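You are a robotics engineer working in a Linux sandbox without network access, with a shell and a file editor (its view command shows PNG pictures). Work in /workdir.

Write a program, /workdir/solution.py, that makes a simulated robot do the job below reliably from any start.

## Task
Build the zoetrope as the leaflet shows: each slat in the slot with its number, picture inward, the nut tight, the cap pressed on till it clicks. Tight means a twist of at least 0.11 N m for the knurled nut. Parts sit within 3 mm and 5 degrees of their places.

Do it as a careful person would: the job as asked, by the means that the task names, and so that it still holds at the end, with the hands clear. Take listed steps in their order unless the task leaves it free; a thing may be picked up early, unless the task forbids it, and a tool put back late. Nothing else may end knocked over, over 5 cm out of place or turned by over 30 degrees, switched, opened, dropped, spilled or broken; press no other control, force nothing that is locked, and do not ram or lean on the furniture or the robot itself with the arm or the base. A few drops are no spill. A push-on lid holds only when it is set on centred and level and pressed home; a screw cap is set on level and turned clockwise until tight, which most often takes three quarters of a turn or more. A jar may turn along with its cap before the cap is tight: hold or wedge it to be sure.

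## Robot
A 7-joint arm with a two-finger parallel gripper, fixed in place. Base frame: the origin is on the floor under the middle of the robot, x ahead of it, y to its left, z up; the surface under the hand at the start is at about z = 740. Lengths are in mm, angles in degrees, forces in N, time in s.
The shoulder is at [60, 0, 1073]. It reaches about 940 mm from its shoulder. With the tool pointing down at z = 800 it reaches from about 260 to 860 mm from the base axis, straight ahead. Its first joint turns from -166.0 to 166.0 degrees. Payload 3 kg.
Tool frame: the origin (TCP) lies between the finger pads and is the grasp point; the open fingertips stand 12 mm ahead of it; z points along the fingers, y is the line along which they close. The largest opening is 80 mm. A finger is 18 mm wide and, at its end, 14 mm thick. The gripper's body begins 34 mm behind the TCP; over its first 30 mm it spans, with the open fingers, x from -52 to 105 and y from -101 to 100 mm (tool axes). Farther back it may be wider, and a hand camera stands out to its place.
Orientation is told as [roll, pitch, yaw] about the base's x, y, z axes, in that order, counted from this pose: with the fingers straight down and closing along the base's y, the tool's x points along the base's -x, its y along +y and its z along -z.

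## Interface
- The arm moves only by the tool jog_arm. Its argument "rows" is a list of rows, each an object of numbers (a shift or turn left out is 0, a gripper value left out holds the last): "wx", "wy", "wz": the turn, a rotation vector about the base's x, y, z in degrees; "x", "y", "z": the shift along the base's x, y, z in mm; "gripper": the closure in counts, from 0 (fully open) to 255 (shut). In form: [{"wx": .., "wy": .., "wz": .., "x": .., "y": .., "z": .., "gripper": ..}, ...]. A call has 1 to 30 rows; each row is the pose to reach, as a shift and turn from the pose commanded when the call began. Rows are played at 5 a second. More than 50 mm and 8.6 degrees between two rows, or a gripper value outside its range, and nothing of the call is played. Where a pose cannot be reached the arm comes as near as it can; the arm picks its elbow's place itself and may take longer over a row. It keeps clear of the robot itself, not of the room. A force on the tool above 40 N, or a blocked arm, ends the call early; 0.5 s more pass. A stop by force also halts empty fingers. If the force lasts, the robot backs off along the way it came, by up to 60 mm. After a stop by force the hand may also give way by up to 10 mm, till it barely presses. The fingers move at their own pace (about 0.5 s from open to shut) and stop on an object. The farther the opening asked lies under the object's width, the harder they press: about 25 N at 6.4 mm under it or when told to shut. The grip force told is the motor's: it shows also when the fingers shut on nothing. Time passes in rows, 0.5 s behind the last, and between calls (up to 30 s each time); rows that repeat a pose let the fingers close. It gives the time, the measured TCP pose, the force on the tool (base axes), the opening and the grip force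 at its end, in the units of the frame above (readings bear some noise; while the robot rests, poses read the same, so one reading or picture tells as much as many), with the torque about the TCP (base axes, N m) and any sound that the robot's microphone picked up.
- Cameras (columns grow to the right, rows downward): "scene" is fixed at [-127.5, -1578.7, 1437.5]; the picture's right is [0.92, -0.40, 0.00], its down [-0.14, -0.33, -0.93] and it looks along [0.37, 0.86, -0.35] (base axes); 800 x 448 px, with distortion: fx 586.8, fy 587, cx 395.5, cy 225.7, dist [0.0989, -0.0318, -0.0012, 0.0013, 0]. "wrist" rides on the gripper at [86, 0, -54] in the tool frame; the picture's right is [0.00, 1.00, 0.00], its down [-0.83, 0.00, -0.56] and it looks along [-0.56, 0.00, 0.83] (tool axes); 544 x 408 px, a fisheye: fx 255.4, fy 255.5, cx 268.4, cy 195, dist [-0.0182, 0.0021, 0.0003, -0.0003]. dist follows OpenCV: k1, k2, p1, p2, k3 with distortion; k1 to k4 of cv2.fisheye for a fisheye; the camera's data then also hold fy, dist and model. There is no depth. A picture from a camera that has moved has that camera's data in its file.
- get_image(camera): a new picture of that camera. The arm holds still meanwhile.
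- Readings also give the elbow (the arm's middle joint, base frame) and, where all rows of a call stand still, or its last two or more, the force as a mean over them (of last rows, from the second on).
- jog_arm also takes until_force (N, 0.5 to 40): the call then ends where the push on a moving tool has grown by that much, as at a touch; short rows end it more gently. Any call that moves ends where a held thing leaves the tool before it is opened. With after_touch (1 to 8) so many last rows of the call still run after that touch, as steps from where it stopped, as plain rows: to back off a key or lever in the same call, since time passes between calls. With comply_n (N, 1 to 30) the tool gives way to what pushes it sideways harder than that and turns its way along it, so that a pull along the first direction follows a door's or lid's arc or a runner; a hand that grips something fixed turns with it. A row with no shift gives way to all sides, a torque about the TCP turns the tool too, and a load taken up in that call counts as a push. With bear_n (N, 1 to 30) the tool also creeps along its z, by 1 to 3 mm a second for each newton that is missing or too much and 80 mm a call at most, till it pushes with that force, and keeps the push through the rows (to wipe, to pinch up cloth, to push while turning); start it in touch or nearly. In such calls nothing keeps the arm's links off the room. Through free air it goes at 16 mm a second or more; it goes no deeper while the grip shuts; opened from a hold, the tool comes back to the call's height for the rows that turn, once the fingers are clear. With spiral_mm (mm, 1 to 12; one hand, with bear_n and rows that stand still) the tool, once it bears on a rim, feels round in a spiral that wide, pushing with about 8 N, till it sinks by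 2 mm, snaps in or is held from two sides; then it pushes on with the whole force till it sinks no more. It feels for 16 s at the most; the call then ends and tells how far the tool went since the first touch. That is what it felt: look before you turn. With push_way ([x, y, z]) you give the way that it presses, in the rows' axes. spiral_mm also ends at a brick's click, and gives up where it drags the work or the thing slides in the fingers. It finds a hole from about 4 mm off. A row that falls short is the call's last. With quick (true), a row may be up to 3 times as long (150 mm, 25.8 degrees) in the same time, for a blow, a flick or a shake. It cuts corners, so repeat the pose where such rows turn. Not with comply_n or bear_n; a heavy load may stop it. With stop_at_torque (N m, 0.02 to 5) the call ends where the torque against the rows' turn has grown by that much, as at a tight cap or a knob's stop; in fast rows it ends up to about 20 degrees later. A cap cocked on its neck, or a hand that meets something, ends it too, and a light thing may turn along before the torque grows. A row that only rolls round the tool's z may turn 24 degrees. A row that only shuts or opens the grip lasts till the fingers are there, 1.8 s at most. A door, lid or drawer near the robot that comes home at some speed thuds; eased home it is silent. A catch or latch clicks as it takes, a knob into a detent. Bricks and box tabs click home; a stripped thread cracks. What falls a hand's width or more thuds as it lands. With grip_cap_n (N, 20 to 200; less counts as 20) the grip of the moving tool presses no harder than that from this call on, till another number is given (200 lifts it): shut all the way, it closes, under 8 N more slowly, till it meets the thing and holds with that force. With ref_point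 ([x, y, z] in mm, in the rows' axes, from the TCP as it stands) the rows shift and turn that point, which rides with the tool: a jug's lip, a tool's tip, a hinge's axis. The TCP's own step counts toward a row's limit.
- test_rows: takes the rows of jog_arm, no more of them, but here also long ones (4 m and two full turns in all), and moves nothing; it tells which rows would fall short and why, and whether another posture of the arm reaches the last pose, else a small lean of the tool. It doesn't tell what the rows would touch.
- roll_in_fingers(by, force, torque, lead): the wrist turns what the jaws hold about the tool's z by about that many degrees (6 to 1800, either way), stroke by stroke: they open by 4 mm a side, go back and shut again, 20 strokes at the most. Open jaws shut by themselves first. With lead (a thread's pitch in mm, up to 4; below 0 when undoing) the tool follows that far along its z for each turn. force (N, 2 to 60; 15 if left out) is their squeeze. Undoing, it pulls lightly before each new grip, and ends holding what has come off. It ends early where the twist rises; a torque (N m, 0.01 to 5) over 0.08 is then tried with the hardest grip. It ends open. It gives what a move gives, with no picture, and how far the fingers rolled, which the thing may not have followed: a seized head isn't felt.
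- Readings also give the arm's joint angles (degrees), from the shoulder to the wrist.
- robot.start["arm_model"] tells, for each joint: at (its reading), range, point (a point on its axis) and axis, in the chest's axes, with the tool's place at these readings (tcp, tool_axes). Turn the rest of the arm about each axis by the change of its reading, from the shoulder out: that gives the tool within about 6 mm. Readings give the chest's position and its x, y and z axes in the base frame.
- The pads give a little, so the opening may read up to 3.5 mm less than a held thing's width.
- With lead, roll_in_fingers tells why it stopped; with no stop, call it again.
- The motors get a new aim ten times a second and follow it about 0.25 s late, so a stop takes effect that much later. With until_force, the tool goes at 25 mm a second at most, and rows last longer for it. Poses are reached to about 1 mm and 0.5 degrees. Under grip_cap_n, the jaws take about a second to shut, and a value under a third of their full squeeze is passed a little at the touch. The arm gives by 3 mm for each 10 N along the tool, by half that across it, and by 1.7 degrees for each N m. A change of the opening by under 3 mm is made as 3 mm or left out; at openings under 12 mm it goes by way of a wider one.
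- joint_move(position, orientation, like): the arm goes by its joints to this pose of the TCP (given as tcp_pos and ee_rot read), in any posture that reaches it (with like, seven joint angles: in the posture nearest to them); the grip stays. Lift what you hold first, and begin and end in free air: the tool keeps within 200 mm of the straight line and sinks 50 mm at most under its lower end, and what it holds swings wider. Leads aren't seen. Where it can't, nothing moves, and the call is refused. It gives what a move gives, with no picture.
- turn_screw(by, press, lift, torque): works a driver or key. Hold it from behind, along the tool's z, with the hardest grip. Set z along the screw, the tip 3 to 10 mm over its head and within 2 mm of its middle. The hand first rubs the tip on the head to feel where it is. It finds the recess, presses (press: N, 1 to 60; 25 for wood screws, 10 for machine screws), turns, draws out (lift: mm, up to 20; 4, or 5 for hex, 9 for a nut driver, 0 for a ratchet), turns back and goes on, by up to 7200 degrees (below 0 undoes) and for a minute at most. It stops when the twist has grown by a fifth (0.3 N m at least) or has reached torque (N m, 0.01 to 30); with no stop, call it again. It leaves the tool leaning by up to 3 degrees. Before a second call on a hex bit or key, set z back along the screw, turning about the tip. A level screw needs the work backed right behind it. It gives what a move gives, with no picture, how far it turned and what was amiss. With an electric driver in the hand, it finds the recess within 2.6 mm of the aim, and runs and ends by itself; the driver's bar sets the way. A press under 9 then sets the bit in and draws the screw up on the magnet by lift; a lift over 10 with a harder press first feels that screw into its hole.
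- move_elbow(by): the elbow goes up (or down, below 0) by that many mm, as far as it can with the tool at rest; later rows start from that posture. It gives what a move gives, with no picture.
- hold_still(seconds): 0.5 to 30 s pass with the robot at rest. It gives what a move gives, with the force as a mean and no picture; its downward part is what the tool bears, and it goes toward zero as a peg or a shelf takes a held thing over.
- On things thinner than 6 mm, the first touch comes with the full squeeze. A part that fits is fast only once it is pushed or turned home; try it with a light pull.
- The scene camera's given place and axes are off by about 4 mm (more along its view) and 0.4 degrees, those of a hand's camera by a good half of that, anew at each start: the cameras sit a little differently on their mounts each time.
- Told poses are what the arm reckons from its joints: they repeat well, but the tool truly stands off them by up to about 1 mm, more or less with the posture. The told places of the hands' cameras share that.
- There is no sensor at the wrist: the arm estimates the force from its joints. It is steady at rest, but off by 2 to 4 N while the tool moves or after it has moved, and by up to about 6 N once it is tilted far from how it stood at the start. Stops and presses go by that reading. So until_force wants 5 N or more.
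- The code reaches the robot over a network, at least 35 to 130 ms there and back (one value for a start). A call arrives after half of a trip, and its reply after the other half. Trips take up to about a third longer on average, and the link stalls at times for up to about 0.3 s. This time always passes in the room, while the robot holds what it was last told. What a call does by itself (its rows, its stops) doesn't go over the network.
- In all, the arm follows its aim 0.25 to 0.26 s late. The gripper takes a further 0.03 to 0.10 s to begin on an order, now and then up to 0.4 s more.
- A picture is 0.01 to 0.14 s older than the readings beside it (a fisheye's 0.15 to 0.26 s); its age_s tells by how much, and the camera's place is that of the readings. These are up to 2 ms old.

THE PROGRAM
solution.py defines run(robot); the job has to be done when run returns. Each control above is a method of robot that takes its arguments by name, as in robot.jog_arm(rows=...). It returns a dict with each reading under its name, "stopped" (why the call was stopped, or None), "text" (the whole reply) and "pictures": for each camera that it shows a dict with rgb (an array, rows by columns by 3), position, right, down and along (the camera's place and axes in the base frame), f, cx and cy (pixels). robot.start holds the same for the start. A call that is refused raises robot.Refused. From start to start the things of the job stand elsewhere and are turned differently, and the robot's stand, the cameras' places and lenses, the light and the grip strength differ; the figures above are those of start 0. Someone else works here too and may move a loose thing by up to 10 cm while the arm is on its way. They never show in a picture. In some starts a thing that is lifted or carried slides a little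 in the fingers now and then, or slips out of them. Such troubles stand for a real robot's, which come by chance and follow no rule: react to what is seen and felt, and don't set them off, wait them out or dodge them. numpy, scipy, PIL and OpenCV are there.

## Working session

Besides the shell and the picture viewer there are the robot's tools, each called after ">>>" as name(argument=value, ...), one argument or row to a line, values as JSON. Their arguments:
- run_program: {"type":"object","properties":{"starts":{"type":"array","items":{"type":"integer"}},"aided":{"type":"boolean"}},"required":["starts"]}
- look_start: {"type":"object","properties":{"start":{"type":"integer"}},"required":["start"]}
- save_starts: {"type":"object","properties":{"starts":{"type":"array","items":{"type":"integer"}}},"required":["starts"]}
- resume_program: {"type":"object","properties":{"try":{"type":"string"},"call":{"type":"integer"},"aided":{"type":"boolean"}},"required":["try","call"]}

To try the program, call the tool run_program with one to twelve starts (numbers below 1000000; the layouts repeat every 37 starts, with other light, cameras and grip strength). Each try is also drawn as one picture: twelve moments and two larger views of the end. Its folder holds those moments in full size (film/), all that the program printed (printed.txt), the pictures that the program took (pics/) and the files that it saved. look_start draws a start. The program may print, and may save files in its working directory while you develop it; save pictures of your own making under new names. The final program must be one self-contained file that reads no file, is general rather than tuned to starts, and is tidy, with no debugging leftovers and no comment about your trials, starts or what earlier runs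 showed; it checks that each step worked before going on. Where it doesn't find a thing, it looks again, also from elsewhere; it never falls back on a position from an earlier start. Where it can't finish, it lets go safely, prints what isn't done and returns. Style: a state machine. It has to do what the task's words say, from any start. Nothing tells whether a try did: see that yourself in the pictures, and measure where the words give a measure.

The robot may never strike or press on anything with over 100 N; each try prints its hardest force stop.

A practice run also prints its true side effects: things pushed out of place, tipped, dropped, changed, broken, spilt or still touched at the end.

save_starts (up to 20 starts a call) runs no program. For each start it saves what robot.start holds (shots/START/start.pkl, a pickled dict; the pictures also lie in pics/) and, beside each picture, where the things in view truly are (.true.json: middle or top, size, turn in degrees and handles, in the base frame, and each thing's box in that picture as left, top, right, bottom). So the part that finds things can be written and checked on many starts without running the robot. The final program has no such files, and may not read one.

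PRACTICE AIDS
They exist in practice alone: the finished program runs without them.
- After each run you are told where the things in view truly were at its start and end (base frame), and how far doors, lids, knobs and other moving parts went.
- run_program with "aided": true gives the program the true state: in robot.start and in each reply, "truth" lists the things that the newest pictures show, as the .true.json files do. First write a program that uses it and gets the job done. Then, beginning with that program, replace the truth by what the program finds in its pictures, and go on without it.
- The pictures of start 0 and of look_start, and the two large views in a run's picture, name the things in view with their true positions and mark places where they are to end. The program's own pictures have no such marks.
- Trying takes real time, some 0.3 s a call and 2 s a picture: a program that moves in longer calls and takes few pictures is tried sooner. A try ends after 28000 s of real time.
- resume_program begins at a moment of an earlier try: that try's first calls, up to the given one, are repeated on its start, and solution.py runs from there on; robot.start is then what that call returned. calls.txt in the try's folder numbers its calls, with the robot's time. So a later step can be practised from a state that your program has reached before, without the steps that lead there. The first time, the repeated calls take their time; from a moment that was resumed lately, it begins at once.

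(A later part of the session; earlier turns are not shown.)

```bash
cd /workdir; cat src/30_arm.py src/40_calib.py src/50_edges.py src/60_spot.py
```

```text
# ---------------------------------------------------------------- the arm

class Chain:
    """The arm's kinematics, from the model that the robot tells at the start."""

    def __init__(self, start):
        model = start["arm_model"]
        chest = Pose(np.array(start["chest position"], float), np.array(start["chest axes"], float).T)
        self.rest = np.array(model["at"], float)
        self.limits = np.array(model["range"], float)
        self.points = chest.world(np.array(model["point"], float))
        self.axes = unit(np.array(model["axis"], float) @ chest.axes.T)
        self.tool = chest.carry(Pose(np.array(model["tcp"], float), np.array(model["tool_axes"], float).T))
        self.shoulder = self.points[1]
        self.cross = np.array([np.cross(np.eye(3), axis) for axis in self.axes])

    def forward(self, joints):
        """The tool's pose, and each joint's point and axis."""
        spin, shift = np.eye(3), np.zeros(3)
        points, axes = np.empty((7, 3)), np.empty((7, 3))
        for i, a in enumerate(np.radians(joints - self.rest)):
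            points[i], axes[i] = spin @ self.points[i] + shift, spin @ self.axes[i]
            k = self.cross[i]
            spin = spin @ (np.eye(3) + np.sin(a) * k + (1 - np.cos(a)) * k @ k)
            shift = points[i] - spin @ self.points[i]
        return Pose(spin @ self.tool.place + shift, spin @ self.tool.axes), points, axes

    def azimuth(self, point):
        return bearing_of(point - self.shoulder)

    def polar(self, reach, azimuth, z):
        return at(self.shoulder + reach * heading(azimuth), z)

    def spans(self, pose):
        """Whether the wrist of this pose lies within the stretched arm's length."""
        x, y, z = pose.local(self.shoulder) + 207 * UP
        return np.hypot(z, np.hypot(x, y) - 88) < 717.5

    def solve(self, pose, near=None):
        """Elbow-up joint angles for a pose, or None if it is out of reach."""
        if not self.spans(pose):
            return None
        if near is None:
            azimuth = self.azimuth(pose.world(-207 * UP))
            near = [azimuth, 20, 0, 110, 0, 45, wrap(azimuth - bearing_of(pose.axes[:, 1]) + 135) - 45]
        joints = np.array(near, float)
        for _ in range(40):
            tool, points, pivots = self.forward(joints)
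            miss = np.r_[pose.place - tool.place, 200 * np.radians(turn_between(tool.axes, pose.axes)),
                         -30 * np.radians(joints[2])]
            if np.linalg.norm(miss[:6]) < 0.3 and abs(miss[6]) < 3:
                break
            slope = np.vstack([np.cross(pivots, tool.place - points).T, 200 * pivots.T, 30 * np.eye(7)[2]])
            step = np.degrees(np.linalg.solve(slope.T @ slope + 20 * np.eye(7), slope.T @ miss))
            joints += step * min(1.0, 25 / (np.abs(step).max() + 1e-9))
            joints[3] = max(joints[3], 33.0)
        else:
            return None
        margin = np.array([50, 4, 4, 1, 4, 4, 5])
        inside = (joints > self.limits[:, 0] + margin) & (joints < self.limits[:, 1] - margin)
        return joints if inside.all() else None


def straight_way(start, goal, step=25.0, swing=6.0, rest=0):
    """Poses at most step mm and swing degrees apart, with rows of rest at the end."""
    shift, spin = goal.place - start.place, turn_between(start.axes, goal.axes)
    count = int(max(1, np.ceil(np.linalg.norm(shift) / step), np.ceil(np.linalg.norm(spin) / swing)))
    shares = [i / count for i in range(1, count + 1)] + [1.0] * rest
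    return [Pose(start.place + s * shift, turn(s * spin) @ start.axes) for s in shares]


class Arm:
    """Moves in absolute poses: tool is the pose last read, aim the pose last commanded."""

    def __init__(self, robot):
        self.robot = robot
        self.chain = Chain(robot.start)
        self.errors = np.zeros(9)
        self.heard = ""
        self._note(robot.start)
        self.aim = self.tool

    def _note(self, reply):
        roll, lean, yaw = reply["ee_rot"]
        self.reply = reply
        self.tool = Pose(np.array(reply["tcp_pos"], float), tool_axes(yaw, lean, roll))
        self.joints = np.array(reply["joint angles"], float)
        self.moment = np.array(reply["moment"], float)
        self.gap = float(reply["finger_gap"])
        self.heard += "".join(line for line in reply.get("text", "").splitlines() if line.startswith("heard"))
        return reply

    @property
    def heard_click(self):
        return "snap" in self.heard or "click" in self.heard

    def _ask(self, control, **arguments):
        try:
            return self._note(getattr(self.robot, control)(**arguments))
        except self.robot.Refused as refusal:
            raise Setback(f"{control} was refused: {refusal}") from refusal

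    def call(self, control, **arguments):
        """A control that leaves the commanded pose where the tool ends up."""
        self._ask(control, **arguments)
        self.aim = self.tool
        return self.reply

    def play(self, poses, opening=None, **options):
        """Plays poses as rows; tells whether all of them were reached."""
        for first in range(0, len(poses), 30):
            rows = []
            for pose in poses[first:first + 30]:
                values = np.r_[pose.place - self.aim.place, turn_between(self.aim.axes, pose.axes)]
                rows.append(dict(zip(("x", "y", "z", "wx", "wy", "wz"), map(float, values))))
                if opening is not None:
                    rows[-1]["gripper"] = int(round(255 * (1 - min(opening, 80) / 80)))
            reply = self._ask("jog_arm", rows=rows, **options)
            if reply["stopped"] or "out of reach" in reply["text"]:
                self.aim = self.tool
                return False
            self.aim = Pose(pose.place, pose.axes)
        return True

    def follow(self, poses, opening=None):
        """Plays poses through which nothing should be in the way."""
        if not self.play(poses, opening):
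            raise Setback(f"a move ended early: {self.reply['stopped'] or 'out of reach'}")

    def rows_to(self, goal, **pace):
        return straight_way(self.aim, goal, **pace)

    def line(self, goal, opening=None, **pace):
        self.follow(self.rows_to(goal, **pace), opening)

    def through(self, poses):
        self.follow([row for start, goal in zip([self.aim, *poses], poses) for row in straight_way(start, goal, 40)])

    def lift(self, by, **pace):
        self.line(self.aim.raised(by), **pace)

    def feel(self, goal, force, step=2.0):
        """Goes towards a pose; tells whether it met something on the way."""
        return not self.play(self.rows_to(goal, step=step), until_force=force)

    def wipe(self, goal, force):
        """Slides over to a pose while bearing down on what the fingers touch."""
        rows = self.rows_to(replace(goal, place=at(goal.place, self.aim.place[2])), step=6, swing=4)
        self.play(rows, bear_n=force, push_way=[0, 0, -1])
        self.aim = self.tool

    def fingers(self, opening, rows=3):
        self.play([self.aim] * rows, opening)

    def swing_to(self, goal, joints):
        """A move by the joints, which also sets the elbow right; where that is refused, rows go the same way."""
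        angles = Rotation.from_matrix(goal.axes @ TOOL_DOWN).as_euler("xyz", degrees=True)
        try:
            self.call("joint_move", position=goal.place.tolist(), orientation=angles.tolist(), like=joints.tolist())
        except Setback:
            for passed in np.linspace(self.joints, joints, int(np.abs(joints - self.joints).max() / 12) + 2)[1:-1]:
                self.line(self.chain.forward(passed)[0])
            self.line(goal, rest=1)
        if self.reply["stopped"] or np.linalg.norm(self.tool.place - goal.place) > 6:
            raise Setback(f"a swing ended early: {self.reply['stopped'] or 'out of reach'}")
        self.aim = Pose(goal.place, goal.axes)

    def settle(self, seconds=0.5):
        self._ask("hold_still", seconds=seconds)

    def look(self):
        self.settle()
        picture = self.robot.get_image(camera="wrist")["pictures"]["wrist"]
        return View(Shot(picture, self.tool, self.gap), self.errors)


# ---------------------------------------------------------------- camera calibration

def match_patches(views, centre, z, half, search, ring):
    """Pairs of pixels that show the same mark on a level ring round the centre."""
    grid = level_grid(centre, z, half, 1.0)
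    radius = np.hypot(grid[..., 0] - centre[0], grid[..., 1] - centre[1])
    patch, margin = 12, 13 + search
    usable = (radius > ring[0]) & (radius < ring[1])
    usable &= np.pad(np.ones(np.array(radius.shape) - 2 * margin, bool), margin)
    plans, seen = [], []
    for view in views:
        plan, shown = view.sample(grid, np.log(view.rgb.mean(2) + 8))
        shown &= np.linalg.norm(grid - view.origin, axis=-1) < 1.7 * (view.origin[2] - z)
        plans.append(blur(plan, 1.2) - blur(plan, 5))
        seen.append(usable & (cv2.erode(shown.astype(np.uint8), np.ones((25, 25))) > 0))
    pairs = []
    for a, plan in enumerate(plans):
        corners = cv2.goodFeaturesToTrack(plan, 80, 0.002, 14, mask=seen[a].astype(np.uint8), blockSize=7)
        for u, v in [] if corners is None else corners[:, 0].astype(int):
            mark = plan[v - patch:v + patch + 1, u - patch:u + patch + 1]
            for b in (b for b in range(a + 1, len(plans)) if seen[b][v, u]):
                wide = patch + search
                fit = cv2.matchTemplate(plans[b][v - wide:v + wide + 1, u - wide:u + wide + 1], mark,
                                        cv2.TM_CCOEFF_NORMED)
                _, best, _, (j, i) = cv2.minMaxLoc(fit)
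                if best < 0.75 or min(i, j) == 0 or max(i, j) == 2 * search:
                    continue
                n = fit[i - 1:i + 2, j - 1:j + 2]
                mixed = (n[2, 2] + n[0, 0] - n[2, 0] - n[0, 2]) / 4
                curve = np.array([[n[2, 1] + n[0, 1] - 2 * best, mixed], [mixed, n[1, 2] + n[1, 0] - 2 * best]])
                if np.linalg.eigvalsh(-curve)[0] < 0.02:
                    continue
                slope = np.array([n[2, 1] - n[0, 1], n[1, 2] - n[1, 0]]) / 2
                peak = np.array([i, j]) - search - np.linalg.solve(curve, slope)
                pairs.append((a, b, z, *views[a].pixels(grid[v, u]), *views[b].pixels(grid[v, u] + [*peak, 0])))
    return pairs


def place_bias(shots):
    """By how much the camera's told places stand off the arm's readings, level."""
    slopes = np.vstack([np.c_[np.eye(3)[:, :2], shot.tool.axes] for shot in shots])
    offsets = np.concatenate([shot.picture["position"] - shot.tool.place for shot in shots])
    return np.r_[np.linalg.lstsq(slopes, offsets, rcond=None)[0][:2], 0]


def calibrate(shots, centre, table):
    """The camera's errors and the table's height that make these shots of the disk agree.

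    Also tells the median disagreement that is left, in mm.
    """
    unknown, bias = np.zeros(9), place_bias(shots)
    spread = np.array([30, 30, 30, 3, 3, 3, 30, 10, 10.0])
    for search, scale in ((13, 1.0), (4, 0.3)):
        views = [View(shot, np.r_[unknown[:6], bias]) for shot in shots]
        level = table + unknown[6]
        pairs = np.array(match_patches(views, centre, level + Disk.FLOOR, 100, search, (35, 68))
                         + match_patches(views, centre, level, 230, search, (125, 260)))
        if len(pairs) < 100:
            return np.zeros(9), table, np.inf
        heights = pairs[:, 2] - level

        def spots(x, which, pixels):
            normal = np.array([x[7] / 1000, x[8] / 1000, 1])
            found = np.empty((len(pairs), 2))
            for k, shot in enumerate(shots):
                view, mine = View(shot, np.r_[x[:6], bias]), which == k
                rays = view.rays(pixels[mine])
                depth = ((at(centre, table + x[6]) - view.origin) @ normal + heights[mine]) / (rays @ normal)
                found[mine] = (view.origin + rays * depth[:, None])[:, :2]
            return found

        def misfit(x):
            gaps = spots(x, pairs[:, 0], pairs[:, 3:5]) - spots(x, pairs[:, 1], pairs[:, 5:7])
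            return np.r_[gaps.ravel(), x / spread]

        result = least_squares(misfit, unknown, loss="cauchy", f_scale=scale)
        unknown = result.x
    return np.r_[unknown[:6], bias], table + unknown[6], float(np.median(np.abs(result.fun)))


# ---------------------------------------------------------------- fitting outlines

def edge_offsets(view, points, normals, reach, lines):
    """How far along its normal each point's sharpest edge (or dark line) lies, and how sharp it is."""
    pixel = np.linalg.norm(points - view.origin, axis=1) / view.focal[0]
    count = int(np.ceil(3 * reach / pixel.min())) + 5
    ticks = np.arange(-count, count + 1) * pixel[:, None] / 3
    line = points[:, None] + ticks[..., None] * normals[:, None]
    along = (unit(np.cross(normals, points - view.origin)) * pixel[:, None])[:, None]
    colours, shown = view.sample(line)
    colours = (colours + view.sample(line + along)[0] + view.sample(line - along)[0]) / 3
    if lines:
        bright = np.log(cv2.GaussianBlur(colours.max(2), (0, 0), 1.5, sigmaY=1e-3) + 10)
        sharp = (bright[:, 8:] + bright[:, :-8]) / 2 - bright[:, 4:-4]
    else:
        colours = cv2.GaussianBlur(colours, (0, 0), 1.5, sigmaY=1e-3)
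        change = np.linalg.norm(colours[:, 5:-3] - colours[:, 3:-5], axis=2)
        sharp = change / (np.linalg.norm(colours, axis=2).mean(1, keepdims=True) + 10)
    ticks, each = ticks[:, 4:-4], np.arange(len(points))
    near = (abs(ticks) <= reach + pixel[:, None] / 2) & shown[:, :-8] & shown[:, 8:]
    peak = (sharp * near)[:, 1:-1].argmax(1) + 1
    before, top, after = (sharp[each, peak + k] for k in (-1, 0, 1))
    bend = np.minimum(before + after - 2 * top, -1e-9)
    offsets = ticks[each, peak] + pixel / 3 * np.clip((before - after) / (2 * bend), -1, 1)
    in_sight = near[:, count - 4]
    return offsets, np.where(in_sight & near[each, peak] & (top >= before) & (top >= after), top, 0.0), in_sight


def robust_solve(slopes, values, weights, scale, spread, expected):
    """Weighted least squares that lets go of outliers and keeps within a spread of what is expected."""
    answer, stiff = np.zeros(slopes.shape[1]), (scale / spread) ** 2
    for width in (4, 2, 1, 1, 1):
        w = weights / (1 + ((values - slopes @ answer) / (width * scale)) ** 2) ** 2
        answer = np.linalg.solve((slopes.T * w) @ slopes + np.diag(stiff), (slopes.T * w) @ values + stiff * expected)
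    return answer, values - slopes @ answer


@dataclass
class Fit:
    """A fitted pose, with masks (view by point) of the outline's points in sight and of those on an edge."""
    pose: Pose
    seen: np.ndarray
    met: np.ndarray

    def share(self, least=12):
        return self.met.sum() / max(self.seen.sum(), least)


# How far a fit may stray, along and about a thing's own axes.
SLIDING = np.array([10, 10, 0.01, 0.01, 0.01, 0.01])
TURNING = np.array([10, 10, 0.01, 0.01, 0.01, 6])
SWIVELLING = np.array([10, 10, 0.01, 0.01, 0.01, 20])
TILTING = np.array([10, 10, 10, 5, 5, 0.01])
FREE = np.array([5, 5, 5, 4, 4, 3.0])
BETWEEN_PADS = np.array([8, 0.3, 8, 0.3, 4, 0.3])


def fit_outline(views, outline, start, spread, reach, lines=False):
    """Moves a thing's outline from a starting pose onto the edges in the pictures."""
    x, pose = np.zeros(6), start
    slack = 0.3 + min(np.linalg.norm(view.origin - start.place) for view in views) / 350
    for reach in np.maximum(reach / np.array([1, 2, 4, 8]), 1.6 * slack):
        slopes, values, weights, seen = [], [], [], []
        for view in views:
            eye = pose.local(view.origin)
            points, tangents, shows = outline(eye)
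            normals = unit(np.cross(tangents, points - eye))
            offsets, sharp, in_sight = edge_offsets(view, pose.world(points), normals @ pose.axes.T, reach, lines)
            slopes.append(np.c_[normals, np.radians(np.cross(points, normals))])
            values.append(offsets)
            weights.append(np.clip(sharp / (0.15 if lines else 0.08), 0, 1) ** 2 * shows)
            seen.append(in_sight & shows)
        slopes, values, weights = map(np.concatenate, (slopes, values, weights))
        step, left = robust_solve(slopes, values, weights, reach / 4, spread, -x)
        x = x + step
        pose = start.carry(Pose(x[:3], turn(x[3:])))
    return Fit(pose, np.array(seen), ((weights > 0.1) & (abs(left) < slack)).reshape(len(views), -1))


def fit_stance(views, part, spot):
    """The best fit of a round part that lies on a level spot in one of its stances."""
    fits = []
    for tilt in part.stances:
        lying = part.lying(0 * UP, turn(tilt * SIDE))
        for way in range(0, 360, 45 if tilt % 180 else 360):
            fit = fit_outline(views, posed(part.outline, lying), upright(spot, way), SWIVELLING, 5)
            fits.append(replace(fit, pose=fit.pose.carry(lying)))
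    return max(fits, key=lambda fit: 2 * fit.met.sum() - fit.seen.sum())


def slat_lean(views, slot):
    """How far a slat in the drum leans outward, by the top edge of its white panel; nan where it is not seen."""
    leans = np.arange(-6.5, 6.6, 0.25)
    edge = lattice(Slat.THICK / 2, np.r_[-17:-10:2, 11:18:2], Slat.PANEL_TOP)
    bands = edge + np.array([-2.6, -1.0, 1.0, 2.6])[:, None, None] * UP
    points = slot.world(np.einsum("lij,bpj->lbpi", turn(-leans[:, None] * SIDE), bands))
    total, weight = 0.0, 0.0
    for view in views:
        squareness = unit(slot.local(view.origin) - edge.mean(0))[0]
        colours, shown = view.sample(points)
        bright = np.log(colours.min(-1) + 10).mean(-1)
        contrast = bright[:, :2].mean(1) - bright[:, 2:].mean(1)
        if squareness > 0.25 and shown.all() and contrast.max() > 0.3:
            total, weight = total + squareness * leans[contrast.argmax()], weight + squareness
    return total / weight if weight else np.nan


# ---------------------------------------------------------------- spotting things by colour

# Red over green and green over blue, as logarithms, against the bench's wood.
TINTS = {"wood": (0.0, 0.0), "brown": (0.29, -0.09), "grey": (-0.18, -0.40), "green": (-0.53, -0.26),
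         "red": (0.70, -0.28), "brass": (0.07, 0.55)}


def tone_of(colours):
    """Red over green, green over blue, and brightness, all as logarithms."""
    r, g, b = np.moveaxis(np.log(colours + 4), -1, 0)
    return np.stack([r - g, g - b, g], -1)


def wood_tone(views, disk):
    """The tone of the bench round the disk."""
    points = disk.world(np.stack([ring(radius, 0, 72) for radius in (115, 125, 135)]))
    return np.median(np.concatenate([tone_of(c[shown]) for c, shown in (view.sample(points) for view in views)]), 0)


def likeness(tone, tint):
    """How much a tone, told against the bench's wood, looks like a tint and like no other."""
    near = {name: np.exp(-((tone[..., 0] - a) ** 2 + (tone[..., 1] - b) ** 2) / (0.008 + 0.09 * (a * a + b * b)))
            for name, (a, b) in TINTS.items()}
    return near[tint] / (sum(near.values()) + 0.03)


def rainbow(colours):
    """Hue as the angle of a complex number, and saturation as its size."""
    return (colours @ np.exp(2j * np.pi * np.arange(3) / 3)) / (colours.sum(-1) + 20)


class Plan:
    """What several views show on a level square."""

    def __init__(self, views, centre, half, step, wood=np.zeros(3)):
        self.grid, self.step, self.wood = level_grid(centre, centre[2], half, step), step, wood.astype(np.float32)
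        self.layers = []
        for view in views:
            colours, shown = view.sample(self.grid)
            steep = unit(view.origin - self.grid)[..., 2]
            self.layers.append((colours, (shown * np.clip(steep - 0.4, 0, 1) ** 2).astype(np.float32)))

    def mean(self, measure):
        """The views' weighted mean of a measure of colour."""
        return sum(w * measure(c) for c, w in self.layers) / (sum(w for _, w in self.layers) + 0.01)

    def tint(self, name):
        return self.mean(lambda colours: likeness(tone_of(colours) - self.wood, name))

    def darker(self, than):
        return self.mean(lambda colours: np.clip((self.wood[2] - than - np.log(colours.max(-1) + 4)) / 0.4, 0, 1))

    def bare(self):
        """Where some view shows the bench's wood."""
        return np.max([(w > 0) * likeness(tone_of(c) - self.wood, "wood") for c, w in self.layers], 0)

    def within(self, place, radius):
        return np.hypot(self.grid[..., 0] - place[0], self.grid[..., 1] - place[1]) < radius

    def ring_mean(self, image, inner, outer, twist=0):
        """The mean over a ring round each cell, optionally unwinding a phase that goes round with it."""
        reach = int(outer / self.step)
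        x, y = np.mgrid[-reach:reach + 1, -reach:reach + 1] * self.step
        kernel = ((np.hypot(x, y) >= inner) & (np.hypot(x, y) <= outer)).astype(float)
        if twist:
            return fftconvolve(image, kernel * np.exp(1j * twist * np.arctan2(-y, -x)) / kernel.sum(), "same")
        return cv2.filter2D(image.astype(np.float32), -1, kernel / kernel.sum())

    def peaks(self, score, least, spacing, most=4):
        """The cells where a score is best, best first."""
        score, found = score.copy(), []
        while len(found) < most and score.max() > least:
            found.append(np.unravel_index(score.argmax(), score.shape))
            score[self.within(self.grid[found[-1]], spacing)] = least
        return found

    def match(self, layers, facings, least, most):
        """The poses at which a pattern of boxes fits best.

        A layer is an image with its boxes: weight, depth from and to, width from and to.
        """
        reach = int(max(np.abs(boxes)[:, 1:].max() for _, boxes in layers) * 1.1 / self.step)
        x, y = np.mgrid[-reach:reach + 1, -reach:reach + 1] * self.step
        scores = np.zeros((len(facings), *self.grid.shape[:2]), np.float32)
        for score, (c, s, _) in zip(scores, heading(facings)):
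            u, v = c * x + s * y, c * y - s * x
            for image, boxes in layers:
                masks = [(weight, (u >= u0) & (u <= u1) & (v >= v0) & (v <= v1)) for weight, u0, u1, v0, v1 in boxes]
                score += cv2.filter2D(image.astype(np.float32), -1, sum(w * m / m.sum() for w, m in masks))
        return [upright(self.grid[cell], facings[scores.argmax(0)[cell]])
                for cell in self.peaks(scores.max(0), least, 200, most)]


def spot_disk(plan):
    """Places where the disk's ring of hues shows, best first."""
    swirl = plan.ring_mean(plan.mean(rainbow), 28, 78, twist=1)
    return [plan.grid[cell] for cell in plan.peaks(abs(swirl), 0.12, 100, 2)]


def slot_one(views, centre):
    """The heading of slot 1 that fits the hues round the middle of the disk's floor best."""
    angles = np.arange(0, 360, 2.0)
    points = centre + np.arange(36, 76, 6.0)[:, None, None] * heading(angles)
    hues = sum((rainbow(colours) * shown).sum(0) for colours, shown in (view.sample(points) for view in views))
    sector = np.round((angles[:, None] - angles) / 30).astype(int) % 12
    return angles[(np.exp(-1j * np.radians(Slat.HUES[sector])) @ hues).real.argmax()]


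def sectors_agree(views, disk, filled):
    """Whether the hues of the sectors in sight fit the disk's pose better than any other with the same lines."""
    hues = 0
    for view in views:
        points, _, shows = DISK.floor(disk.local(view.origin), 0, filled)
        colours, shown = view.sample(disk.world(points))
        hues = hues + (rainbow(colours) * (shows & shown)).reshape(-1, 12).sum(0)
    return np.argmax([(np.exp(-1j * np.radians(np.roll(Slat.HUES, by))) @ hues).real for by in range(12)]) == 0


def spot_round(plan, tint, inner, outer, least, masked=False):
    """Places where a ring or disc of this tint stands out from what is round it, best first."""
    alike = plan.tint(tint)
    score = plan.ring_mean(alike, inner, 0.9 * outer) - plan.ring_mean(alike, outer + 6, outer + 18)
    return [plan.grid[cell] for cell in plan.peaks(np.where(masked, 0, score), least, max(outer, 25))]


def spot_racks(plan, facing, filled=Rack.slots):
    """Rows of black slat heads that face roughly this way."""
    boxes = [(1 / len(filled), -3, 3, slot.place[1] - 18, slot.place[1] + 18) for slot in filled]
    boxes += [(-0.5, 14, 26, -150, 150), (-0.5, -26, -14, -150, 150),
              (-0.2, -3, 3, 164, 200), (-0.2, -3, 3, -200, -164)]
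    return plan.match([(plan.darker(0.35), boxes)], facing + np.arange(-44, 45, 1.5), 0.15, 4)


def spot_leaflet(plan, facing):
    """The leaflet, by its pale patch with wood round it."""
    bare, half = plan.bare(), Leaflet.WIDTH / 2
    patch = (-50, -2, -half, half)
    round_it = [(1, 2, 24, -half, half), (0.5, -50, 10, half + 4, half + 30), (0.5, -50, 10, -half - 30, -half - 4)]
    return plan.match([((1 - bare) * plan.tint("grey"), [(1, *patch)]), (bare, [(-1, *patch), *round_it])],
                      facing + np.arange(-44, 45, 2.0), 1.7, 1)


def ball_colour(views, slat):
    """The colour, as by rainbow, of the ball on a slat with this pose; 0 where no view faces it."""
    heights = np.arange(Slat.PANEL_BOTTOM + 4, Slat.PANEL_TOP - 3, 1.5)
    points = slat.world(lattice(Slat.THICK / 2, np.arange(-4, 5, 2), heights).reshape(5, -1, 3))
    total, weight = 0j, 1e-3
    for view in views:
        squareness = unit(view.origin - points[0, 0]) @ slat.axes[:, 0]
        colours, shown = view.sample(points)
        if squareness > 0.2 and shown.all():
            hues = rainbow(colours).mean(0)
            total += squareness ** 2 * hues[np.argsort(abs(hues))[-7:]].mean()
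            weight += squareness ** 2
    return total / weight


def hue_error(colour, hue):
    return np.where(abs(colour) < 0.08, 180, abs(wrap(np.angle(colour, deg=True) - hue)))
```

```bash
cd /workdir; cat src/65_hunt.py src/70_bench.py src/75_pilot.py
```

```text
# ---------------------------------------------------------------- finding a thing that has fallen

def paint_evidence(view, thing, wood):
    """For each pixel and each paint of a thing: 1 where it shows that paint, 0 for another of them, else -1.

    In the shade a tint may be deeper than it is in the light.
    """
    tone = tone_of(view.rgb) - wood
    bare, light = likeness(tone, "wood"), np.log(view.rgb.max(2) + 4)
    if thing in SLATS:
        shade = np.average(light, weights=bare ** 4 + 1e-6) - light
        dark = np.clip((shade - 0.45 - 0.45 * bare) / 0.3, 0, 1)
        layers = [dark * (1 - likeness(tone, "green")), (1 - dark) * likeness(tone, "grey"),
                  (1 - bare) * np.clip(2 - hue_error(rainbow(view.rgb) / 2, thing.hue) / 10, 0, 1)]
    else:
        layers = [likeness(np.minimum(tone, [0.8, 0.65, 9]), thing.tint)]
    layers = np.stack([blur(layer.astype(np.float32), 0.7) for layer in layers], -1)
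    return layers + np.minimum(layers.sum(-1, keepdims=True), 1) - 1


def pixel_weights(view, solids, wood):
    """How much each pixel counts: less off the bench or on a known thing, and nothing on the hand."""
    pixels = np.mgrid[:view.rgb.shape[1], :view.rgb.shape[0]].T
    weights = np.full(pixels.shape[:2], 0.15, np.float32)
    bare = (blur(likeness(tone_of(view.rgb) - wood, "wood"), 2) > 0.6).astype(np.uint8)
    contours = cv2.findContours(bare, cv2.RETR_EXTERNAL, cv2.CHAIN_APPROX_SIMPLE)[0]
    if contours:
        cv2.fillConvexPoly(weights, cv2.convexHull(max(contours, key=cv2.contourArea)), 1.0)
    radii = 8 * view.focal[0] / np.linalg.norm(solids - view.origin, axis=1)
    for pixel, radius in zip(view.pixels(solids).round().astype(int).tolist(), radii):
        cv2.circle(weights, pixel, int(radius), 0.3, -1)
    return weights * view.sample(view.origin + 300 * view.rays(pixels))[1]


class Hunt:
    """Looks for a thing that may lie in any way, by how well its skin matches the paints that some views show."""

    def __init__(self, thing, views, bench):
        self.thing, self.views, self.bench = thing, views, bench
        self.chance = np.random.default_rng(0)
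        self.weights = [pixel_weights(view, bench.solids((thing,)), bench.wood) for view in views]
        self.evidence = [paint_evidence(view, thing, bench.wood) * weights[..., None]
                         for view, weights in zip(views, self.weights)]

    def seeds(self, centre, half, shoulder):
        """The places over the bench that look most like some paint of it in all views."""
        plan = Plan(self.views, at(centre, self.bench.table), half + 100, 4, self.bench.wood)
        over_bench = plan.ring_mean(plan.tint("wood"), 0, 130) > 0.3
        over_bench &= plan.within(centre, half) & ~plan.within(shoulder, 240)
        grids, alike = plan.grid + lattice(0, 0, [5, 20, 40, 65, 90, 120])[:, None, None], 0
        for view, evidence in zip(self.views, self.evidence):
            values, shown = view.sample(grids, blur(evidence.max(2), min(self.thing.box[0, 3] / 5, 4)))
            alike = alike + values * shown
        return [grids[alike.argmax(0)[cell]][cell] for cell in plan.peaks(alike.max(0) * over_bench, 0.1, 45, 5)]

    def score(self, middles, axes):
        """For each of many poses, the area of skin that matches less that which does not, and the area in sight."""
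        points, normals, paints = self.thing.skin
        points = middles[:, None] + (points - self.thing.middle) @ axes.transpose(0, 2, 1)
        normals, matched, seen = normals @ axes.transpose(0, 2, 1), 0, 0
        for view, weights, evidence in zip(self.views, self.weights, self.evidence):
            pixels = np.clip(view.pixels(points).round(), 0, np.array(weights.shape[::-1]) - 1).astype(int)
            areas = np.maximum((normals * unit(view.origin - middles)[:, None]).sum(2), 0)
            matched += (areas * evidence[pixels[..., 1], pixels[..., 0], paints]).sum(1)
            seen += (areas * weights[pixels[..., 1], pixels[..., 0]]).sum(1)
        return matched, seen

    def flipped(self, middles, axes):
        flips = turn(np.array(self.thing.flips))
        return np.repeat(middles, len(flips), 0), (axes[:, None] @ flips).reshape(-1, 3, 3)

    def climb(self, seed):
        """The best pose near a seed, by keeping the best of many and shaking them less and less."""
        body = self.thing.points - self.thing.middle
        middles, axes = np.tile(seed, (3000, 1)), Rotation.random(3000, self.chance).as_matrix()
        for shake in np.geomspace(0.35, 0.015, 16):
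            steps = shake * self.chance.uniform(0, 1, (len(middles), 1))
            middles = middles + np.abs(body).max() * steps * self.chance.normal(size=middles.shape)
            axes = turn(90 * steps * self.chance.normal(size=middles.shape)) @ axes
            middles[:, 2] = np.maximum(middles[:, 2], self.bench.table - (axes[:, 2] @ body.T).min(1))
            strayed = np.linalg.norm(middles - seed, axis=1) > np.abs(body).max() + 10
            best = np.argsort(1e5 * strayed - self.score(middles, axes)[0])[:60]
            flips = self.flipped(middles[best], axes[best])
            middles, axes = (np.r_[np.repeat(all_[best], 12, 0), more] for all_, more in zip((middles, axes), flips))
        return Pose(middles[0] - axes[0] @ self.thing.middle, axes[0])

    def judge(self, fit, leeway=0.0):
        """How far a fit can be trusted, up to 1, and its pose turned the right way round."""
        thing = self.thing
        middles, axes = self.flipped(fit.pose.world(thing.middle)[None], fit.pose.axes[None])
        matched, seen = self.score(middles, axes)
        matches = matched / (seen + 1)
        best = np.argmax(matches + 0.1 * (thing in STACK) * axes[:, 2, 2])
        taken = any(np.linalg.norm(self.bench.pose(other).world(other.middle) - middles[0]) < 9
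                    for other in ORDER if other is not thing and self.bench.knows(other))
        trust = fit.share(60) * min((matches[best] + leeway) / 0.6, 1) * (not taken)
        return trust, Pose(middles[0] - axes[best] @ thing.middle, axes[best])

    def best(self, guesses, seeds, leeway=0.0):
        """What judge tells of the fits from some guesses and from the poses near some seeds, the most trusted first."""
        fits = (fit_outline(self.views, self.thing.outline, guess, FREE, 4)
                for guess in (*guesses, *map(self.climb, seeds)))
        return sorted((self.judge(fit, leeway) for fit in fits), key=lambda verdict: -verdict[0])

    def confirm(self, guess):
        """What judge tells of the best fit near a guess.

        A round part more likely lies in a stance than not, and its gloss hides much of its tint from close by.
        """
        middle, leeway = self.thing.middle, 0.6 * bool(self.thing.stances)
        trust, pose = self.best([guess], [guess.world(middle)] * 3, leeway)[0]
        if self.thing.stances:
            verdict = self.judge(fit_stance(self.views, self.thing, self.bench.ground(pose.world(middle))), leeway)
            if verdict[0] > 0.75 * trust:
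                return verdict
        return trust, pose


# ---------------------------------------------------------------- what is known of the bench

class Bench:
    """Where everything was seen last: each thing's holder, if it has one, and its pose on that.

    Things that have been taken up or have gone missing since are away.
    """

    def __init__(self):
        self.table = 740.0
        self.wood = np.zeros(3)
        self.free_spots = np.zeros((0, 3))
        self.stands = {}
        self.away = set()
        self.done = []
        self.postponed = set()

    @property
    def left(self):
        """The things that are not in their places yet, in the leaflet's order but for postponed slats."""
        things = (thing for thing in ORDER if thing not in self.done)
        return sorted(things, key=lambda thing: (thing is HOOP, thing in self.postponed))

    @property
    def next(self):
        return next(iter(self.left), None)

    def knows(self, thing):
        return thing in self.stands and thing not in self.away

    def holder(self, thing):
        return self.stands[thing][0]

    def pose(self, thing):
        holder, pose = self.stands[thing]
        return self.pose(holder).carry(pose) if holder else pose

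    def place(self, thing):
        return self.pose(thing).place

    def home(self, thing):
        holder, pose = HOMES[thing]
        return self.pose(holder).carry(pose)

    def slats_in(self, holder):
        return [slat for slat in SLATS if self.knows(slat) and self.holder(slat) is holder]

    def filled(self, holder):
        return [self.stands[slat][1] for slat in self.slats_in(holder)]

    def free_slots(self, holder):
        """The empty slots of a holder, each either way round."""
        taken = self.filled(holder)
        free = (slot for slot in holder.slots if all(apart(slot.place, other.place) > 9 for other in taken))
        return [way for slot in free for way in (slot, slot.spun(180))]

    def ground(self, point):
        """The spot under a point, on the bench or on the disk's floor."""
        floor = self.pose(DISK).world(Disk.FLOOR * UP)
        on_disk = self.knows(DISK) and apart(point, floor) < Disk.SLOTS and point[2] > floor[2]
        return at(point, floor[2] if on_disk else self.table)

    def lies_askew(self, thing):
        """Whether a thing is neither in a holder nor standing on the bench as it did at first."""
        holder, pose = self.stands[thing]
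        return not holder and (thing in SLATS or pose.tilt > 1 or pose.place[2] > self.table + 1)

    def put(self, thing, holder, pose):
        self.stands[thing] = holder, pose
        self.away.discard(thing)
        if HOMES.get(thing) == (holder, pose) and thing not in self.done:
            self.done.append(thing)

    def mount(self, thing):
        self.put(thing, *HOMES[thing])

    def lose(self, thing):
        self.away.add(thing)
        self.done = [other for other in self.done if other is not thing]

    def enter(self, thing, pose):
        """Notes where a thing was seen; the disk on its spindle also tells where the foot is."""
        if thing is DISK and DISK in self.done:
            self.put(FOOT, None, upright(at(pose.place, self.table)))
            self.put(DISK, FOOT, HOMES[DISK][1].spun(pose.facing))
        else:
            self.put(thing, None, pose)

    def enter_fallen(self, thing, pose):
        """Notes a thing that may lie in any way; one that is all but in a slot, on the spindle or flat is set right."""
        self.lose(thing)
        middle, lowest = pose.world(thing.middle), pose.world(thing.points)[:, 2].min()
        for holder in (DISK, *RACKS) if thing in SLATS else ():
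            for slot in self.free_slots(holder):
                stand = self.pose(holder).carry(slot)
                if np.linalg.norm(stand.world(thing.middle) - middle) < 6 and angle_between(stand.axes, pose.axes) < 7:
                    return self.put(thing, holder, slot)
        if thing in (NUT, CAP) and apart(middle, self.place(FOOT)) < 4 and pose.tilt < 15:
            return self.put(thing, FOOT, upright((pose.place[2] - self.table) * UP))
        for up in (turn(rest)[2] for rest in thing.rests):
            if lowest < self.table + 3 and pose.axes[2] @ up > np.cos(np.radians(4)):
                error = Rotation.align_vectors(UP, pose.axes @ up)[0].as_matrix()
                pose = thing.lying(at(middle, self.table), error @ pose.axes)
        return self.put(thing, None, pose)

    def imagined(self, thing, pose):
        """The bench as it would be with a thing at another pose."""
        other = copy(self)
        other.stands, other.away, other.done = dict(self.stands), set(self.away), list(self.done)
        other.enter(thing, pose)
        return other

    def before(self, thing):
        """The bench as it will be when this thing's turn has come."""
        later = self.imagined(FOOT, self.pose(FOOT))
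        for earlier in ORDER[:ORDER.index(thing)]:
            if earlier not in (*self.done, *self.postponed):
                later.mount(earlier)
        return later

    def solids(self, without=()):
        """Points on everything but these things."""
        things = (thing for thing in self.stands if thing not in without and thing not in self.away)
        return np.concatenate([np.zeros((1, 3)), *(self.pose(thing).world(thing.points) for thing in things)])

    def tallest(self):
        """The height of the highest thing but the leaflet."""
        return max(self.table + Foot.SPINDLE, self.solids((LEAFLET,))[:, 2].max())

    def clearances(self):
        """How far each free spot is from all things, and from where the drum will be."""
        taken = np.r_[self.solids(), self.home(DISK).world(DISK.points)]
        return cKDTree(taken[:, :2]).query(self.free_spots[:, :2])[0]

    def mark_extent(self):
        """Notes the spots among the kit, where there is surely bench to set something down on."""
        hull = cv2.convexHull(self.solids()[1:, :2].astype(np.float32))
        spots = level_grid(self.place(FOOT), self.table, 700, 20).reshape(-1, 3)
        self.free_spots = spots[[cv2.pointPolygonTest(hull, (x, y), True) > 35 for x, y, _ in spots]]


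# ---------------------------------------------------------------- moving clear of things

class Pilot:
    """Chooses poses that the arm reaches with room to spare, and takes it there over the top of things.

    Its load is the thing in the hand with the grip on it, told in that thing's frame.
    """

    def __init__(self, arm, bench):
        self.arm, self.chain, self.bench = arm, arm.chain, bench
        self.load = None

    def room(self, grip, solids):
        """The hand's least distance from the bench and these points; the fingers may come nearer."""
        local = grip.local(solids[np.abs(solids - grip.place).max(1) < 220])
        local[:, 1] = abs(local[:, 1])
        return min(box_distance(local, HAND), 3 * box_distance(local, grip.fingers),
                   grip.place[2] - box_depth(HAND, grip.axes) - self.bench.table)

    def link_room(self, joints, solids):
        """The least distance of the wrist and the forearm from these points."""
        tool, points, pivots = self.chain.forward(joints)
        wrist = points[5]
        near = solids[solids[:, 2] > min(wrist[2], tool.place[2] + 100) - 100]
        return min(cylinder_distance(near, tool.place, tool.axes[:, 2], -290, -105, 45),
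                   cylinder_distance(near, wrist, pivots[5], -50, 135, 52),
                   cylinder_distance(near, wrist + 80 * pivots[5], pivots[4], -180, 0, 50),
                   cylinder_distance(near, wrist, pivots[4], -400, -100, 60),
                   wrist[2] - 70 - self.bench.table)

    def reaches(self, poses, solids=np.zeros((1, 3))):
        for pose in poses:
            joints = self.chain.solve(pose)
            if joints is None or self.link_room(joints, solids) < 5:
                return False
        return True

    def choose(self, grips, without=(), rises=(0,), least=4, accept=lambda grip: True):
        """The least disliked grip that has room and is in reach at all these rises; None if there is none."""
        solids, best = self.bench.solids(without), None
        for grip in sorted(grips, key=lambda grip: grip.cost):
            if best and grip.cost >= best.cost:
                break
            way = [grip.backed(rise) for rise in rises]
            if not all(map(self.chain.spans, way)):
                continue
            room = min(self.room(pose, solids) for pose in (*way, way[0].backed(45), way[0].backed(90)))
            grip = grip.dearer(max(25 - room, 0) ** 2 / 8)
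            if room > least and (not best or grip.cost < best.cost) and self.reaches(way, solids) and accept(grip):
                best = grip
        return best

    def within_reach(self, pose):
        """The nearest pose at this height and azimuth that the arm reaches, spun a little if need be; else None."""
        inward = heading(self.chain.azimuth(pose.place)) * np.sign(550 - apart(pose.place, self.chain.shoulder))
        changes = sorted(product(range(0, 200, 10), (0, 5, -5, 15, -15)), key=lambda by: by[0] + 3 * abs(by[1]))
        poses = (pose.shifted(by * inward).spun(spin) for by, spin in changes)
        return next((pose for pose in poses if self.chain.solve(pose) is not None), None)

    def aloft(self, pose):
        """The nearest pose within reach that is above everything; None if there is none."""
        return self.within_reach(pose.raised(max(0.0, self.clear_height(pose) - pose.place[2])))

    def _climb(self, pose, height):
        """Poses from here up to a height, straight above it as far as the arm's reach allows."""
        way = [pose]
        for z in np.linspace(pose.place[2], height, int(np.ceil((height - pose.place[2]) / 30)) + 1)[1:]:
            way.append(self.within_reach(way[-1].raised(z - way[-1].place[2])))
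            if way[-1] is None:
                return None
        return way

    def clear_height(self, tool):
        """The TCP's height at which the fingers and the load pass over everything but the leaflet."""
        drop = 14.0
        if self.load:
            thing, grip = self.load
            drop = max(drop, tool.place[2] - grip.holding(tool).world(thing.points)[:, 2].min())
        return self.bench.tallest() + drop + 16

    def _swing_is_clear(self, start, end, solids):
        for joints in np.linspace(start, end, int(np.abs(end - start).max() / 4) + 2):
            tool = self.chain.forward(joints)[0]
            room = min(self.room(Grip(tool.place, tool.axes), solids), self.link_room(joints, solids))
            if self.load:
                thing, grip = self.load
                room = min(room, box_distance(grip.holding(tool).local(solids), thing.box))
            if room < 12:
                return False
        return True

    def _route(self, goal):
        """The way up, the joints to swing through and the way down."""
        arm, solids = self.arm, self.bench.solids()
        solids = solids[solids[:, 2] > self.bench.table + 60]
        lowest = max(self.clear_height(arm.aim), self.clear_height(goal), arm.aim.place[2], goal.place[2])
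        for height, via in product(np.arange(lowest, max(1100, lowest + 50), 40), (False, True)):
            up, down = self._climb(arm.aim, height), self._climb(goal, height)
            end = self.chain.solve(down[-1]) if up and down else None
            if end is None:
                continue
            start = self.chain.solve(up[-1], arm.joints)
            stops = [arm.joints if start is None else start, end]
            if via:
                middle = (stops[0] + end) / 2
                stops.insert(1, np.r_[middle[0], -15, 0, 130, 0, 60, middle[6]])
            if all(self._swing_is_clear(a, b, solids) for a, b in zip(stops, stops[1:])):
                return up, stops, down[::-1]
        raise Setback("there is no clear way to the next pose")

    def travel(self, goal):
        """Goes up, swings across and comes down to a grip; empty fingers take its opening on the way."""
        arm = self.arm
        up, stops, down = self._route(goal)
        arm.through(up[1:])
        if not self.load and abs(arm.gap - goal.opening) > 3:
            arm.fingers(goal.opening, 1)
        legs = [joints for a, b in zip(stops, stops[1:])
                for joints in np.linspace(a, b, int(abs(b[0] - a[0]) / 60) + 2)[1:]]
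        for joints in legs[:-1]:
            arm.swing_to(self.chain.forward(joints)[0], joints)
        arm.swing_to(down[0], legs[-1])
        arm.through(down[1:])
```

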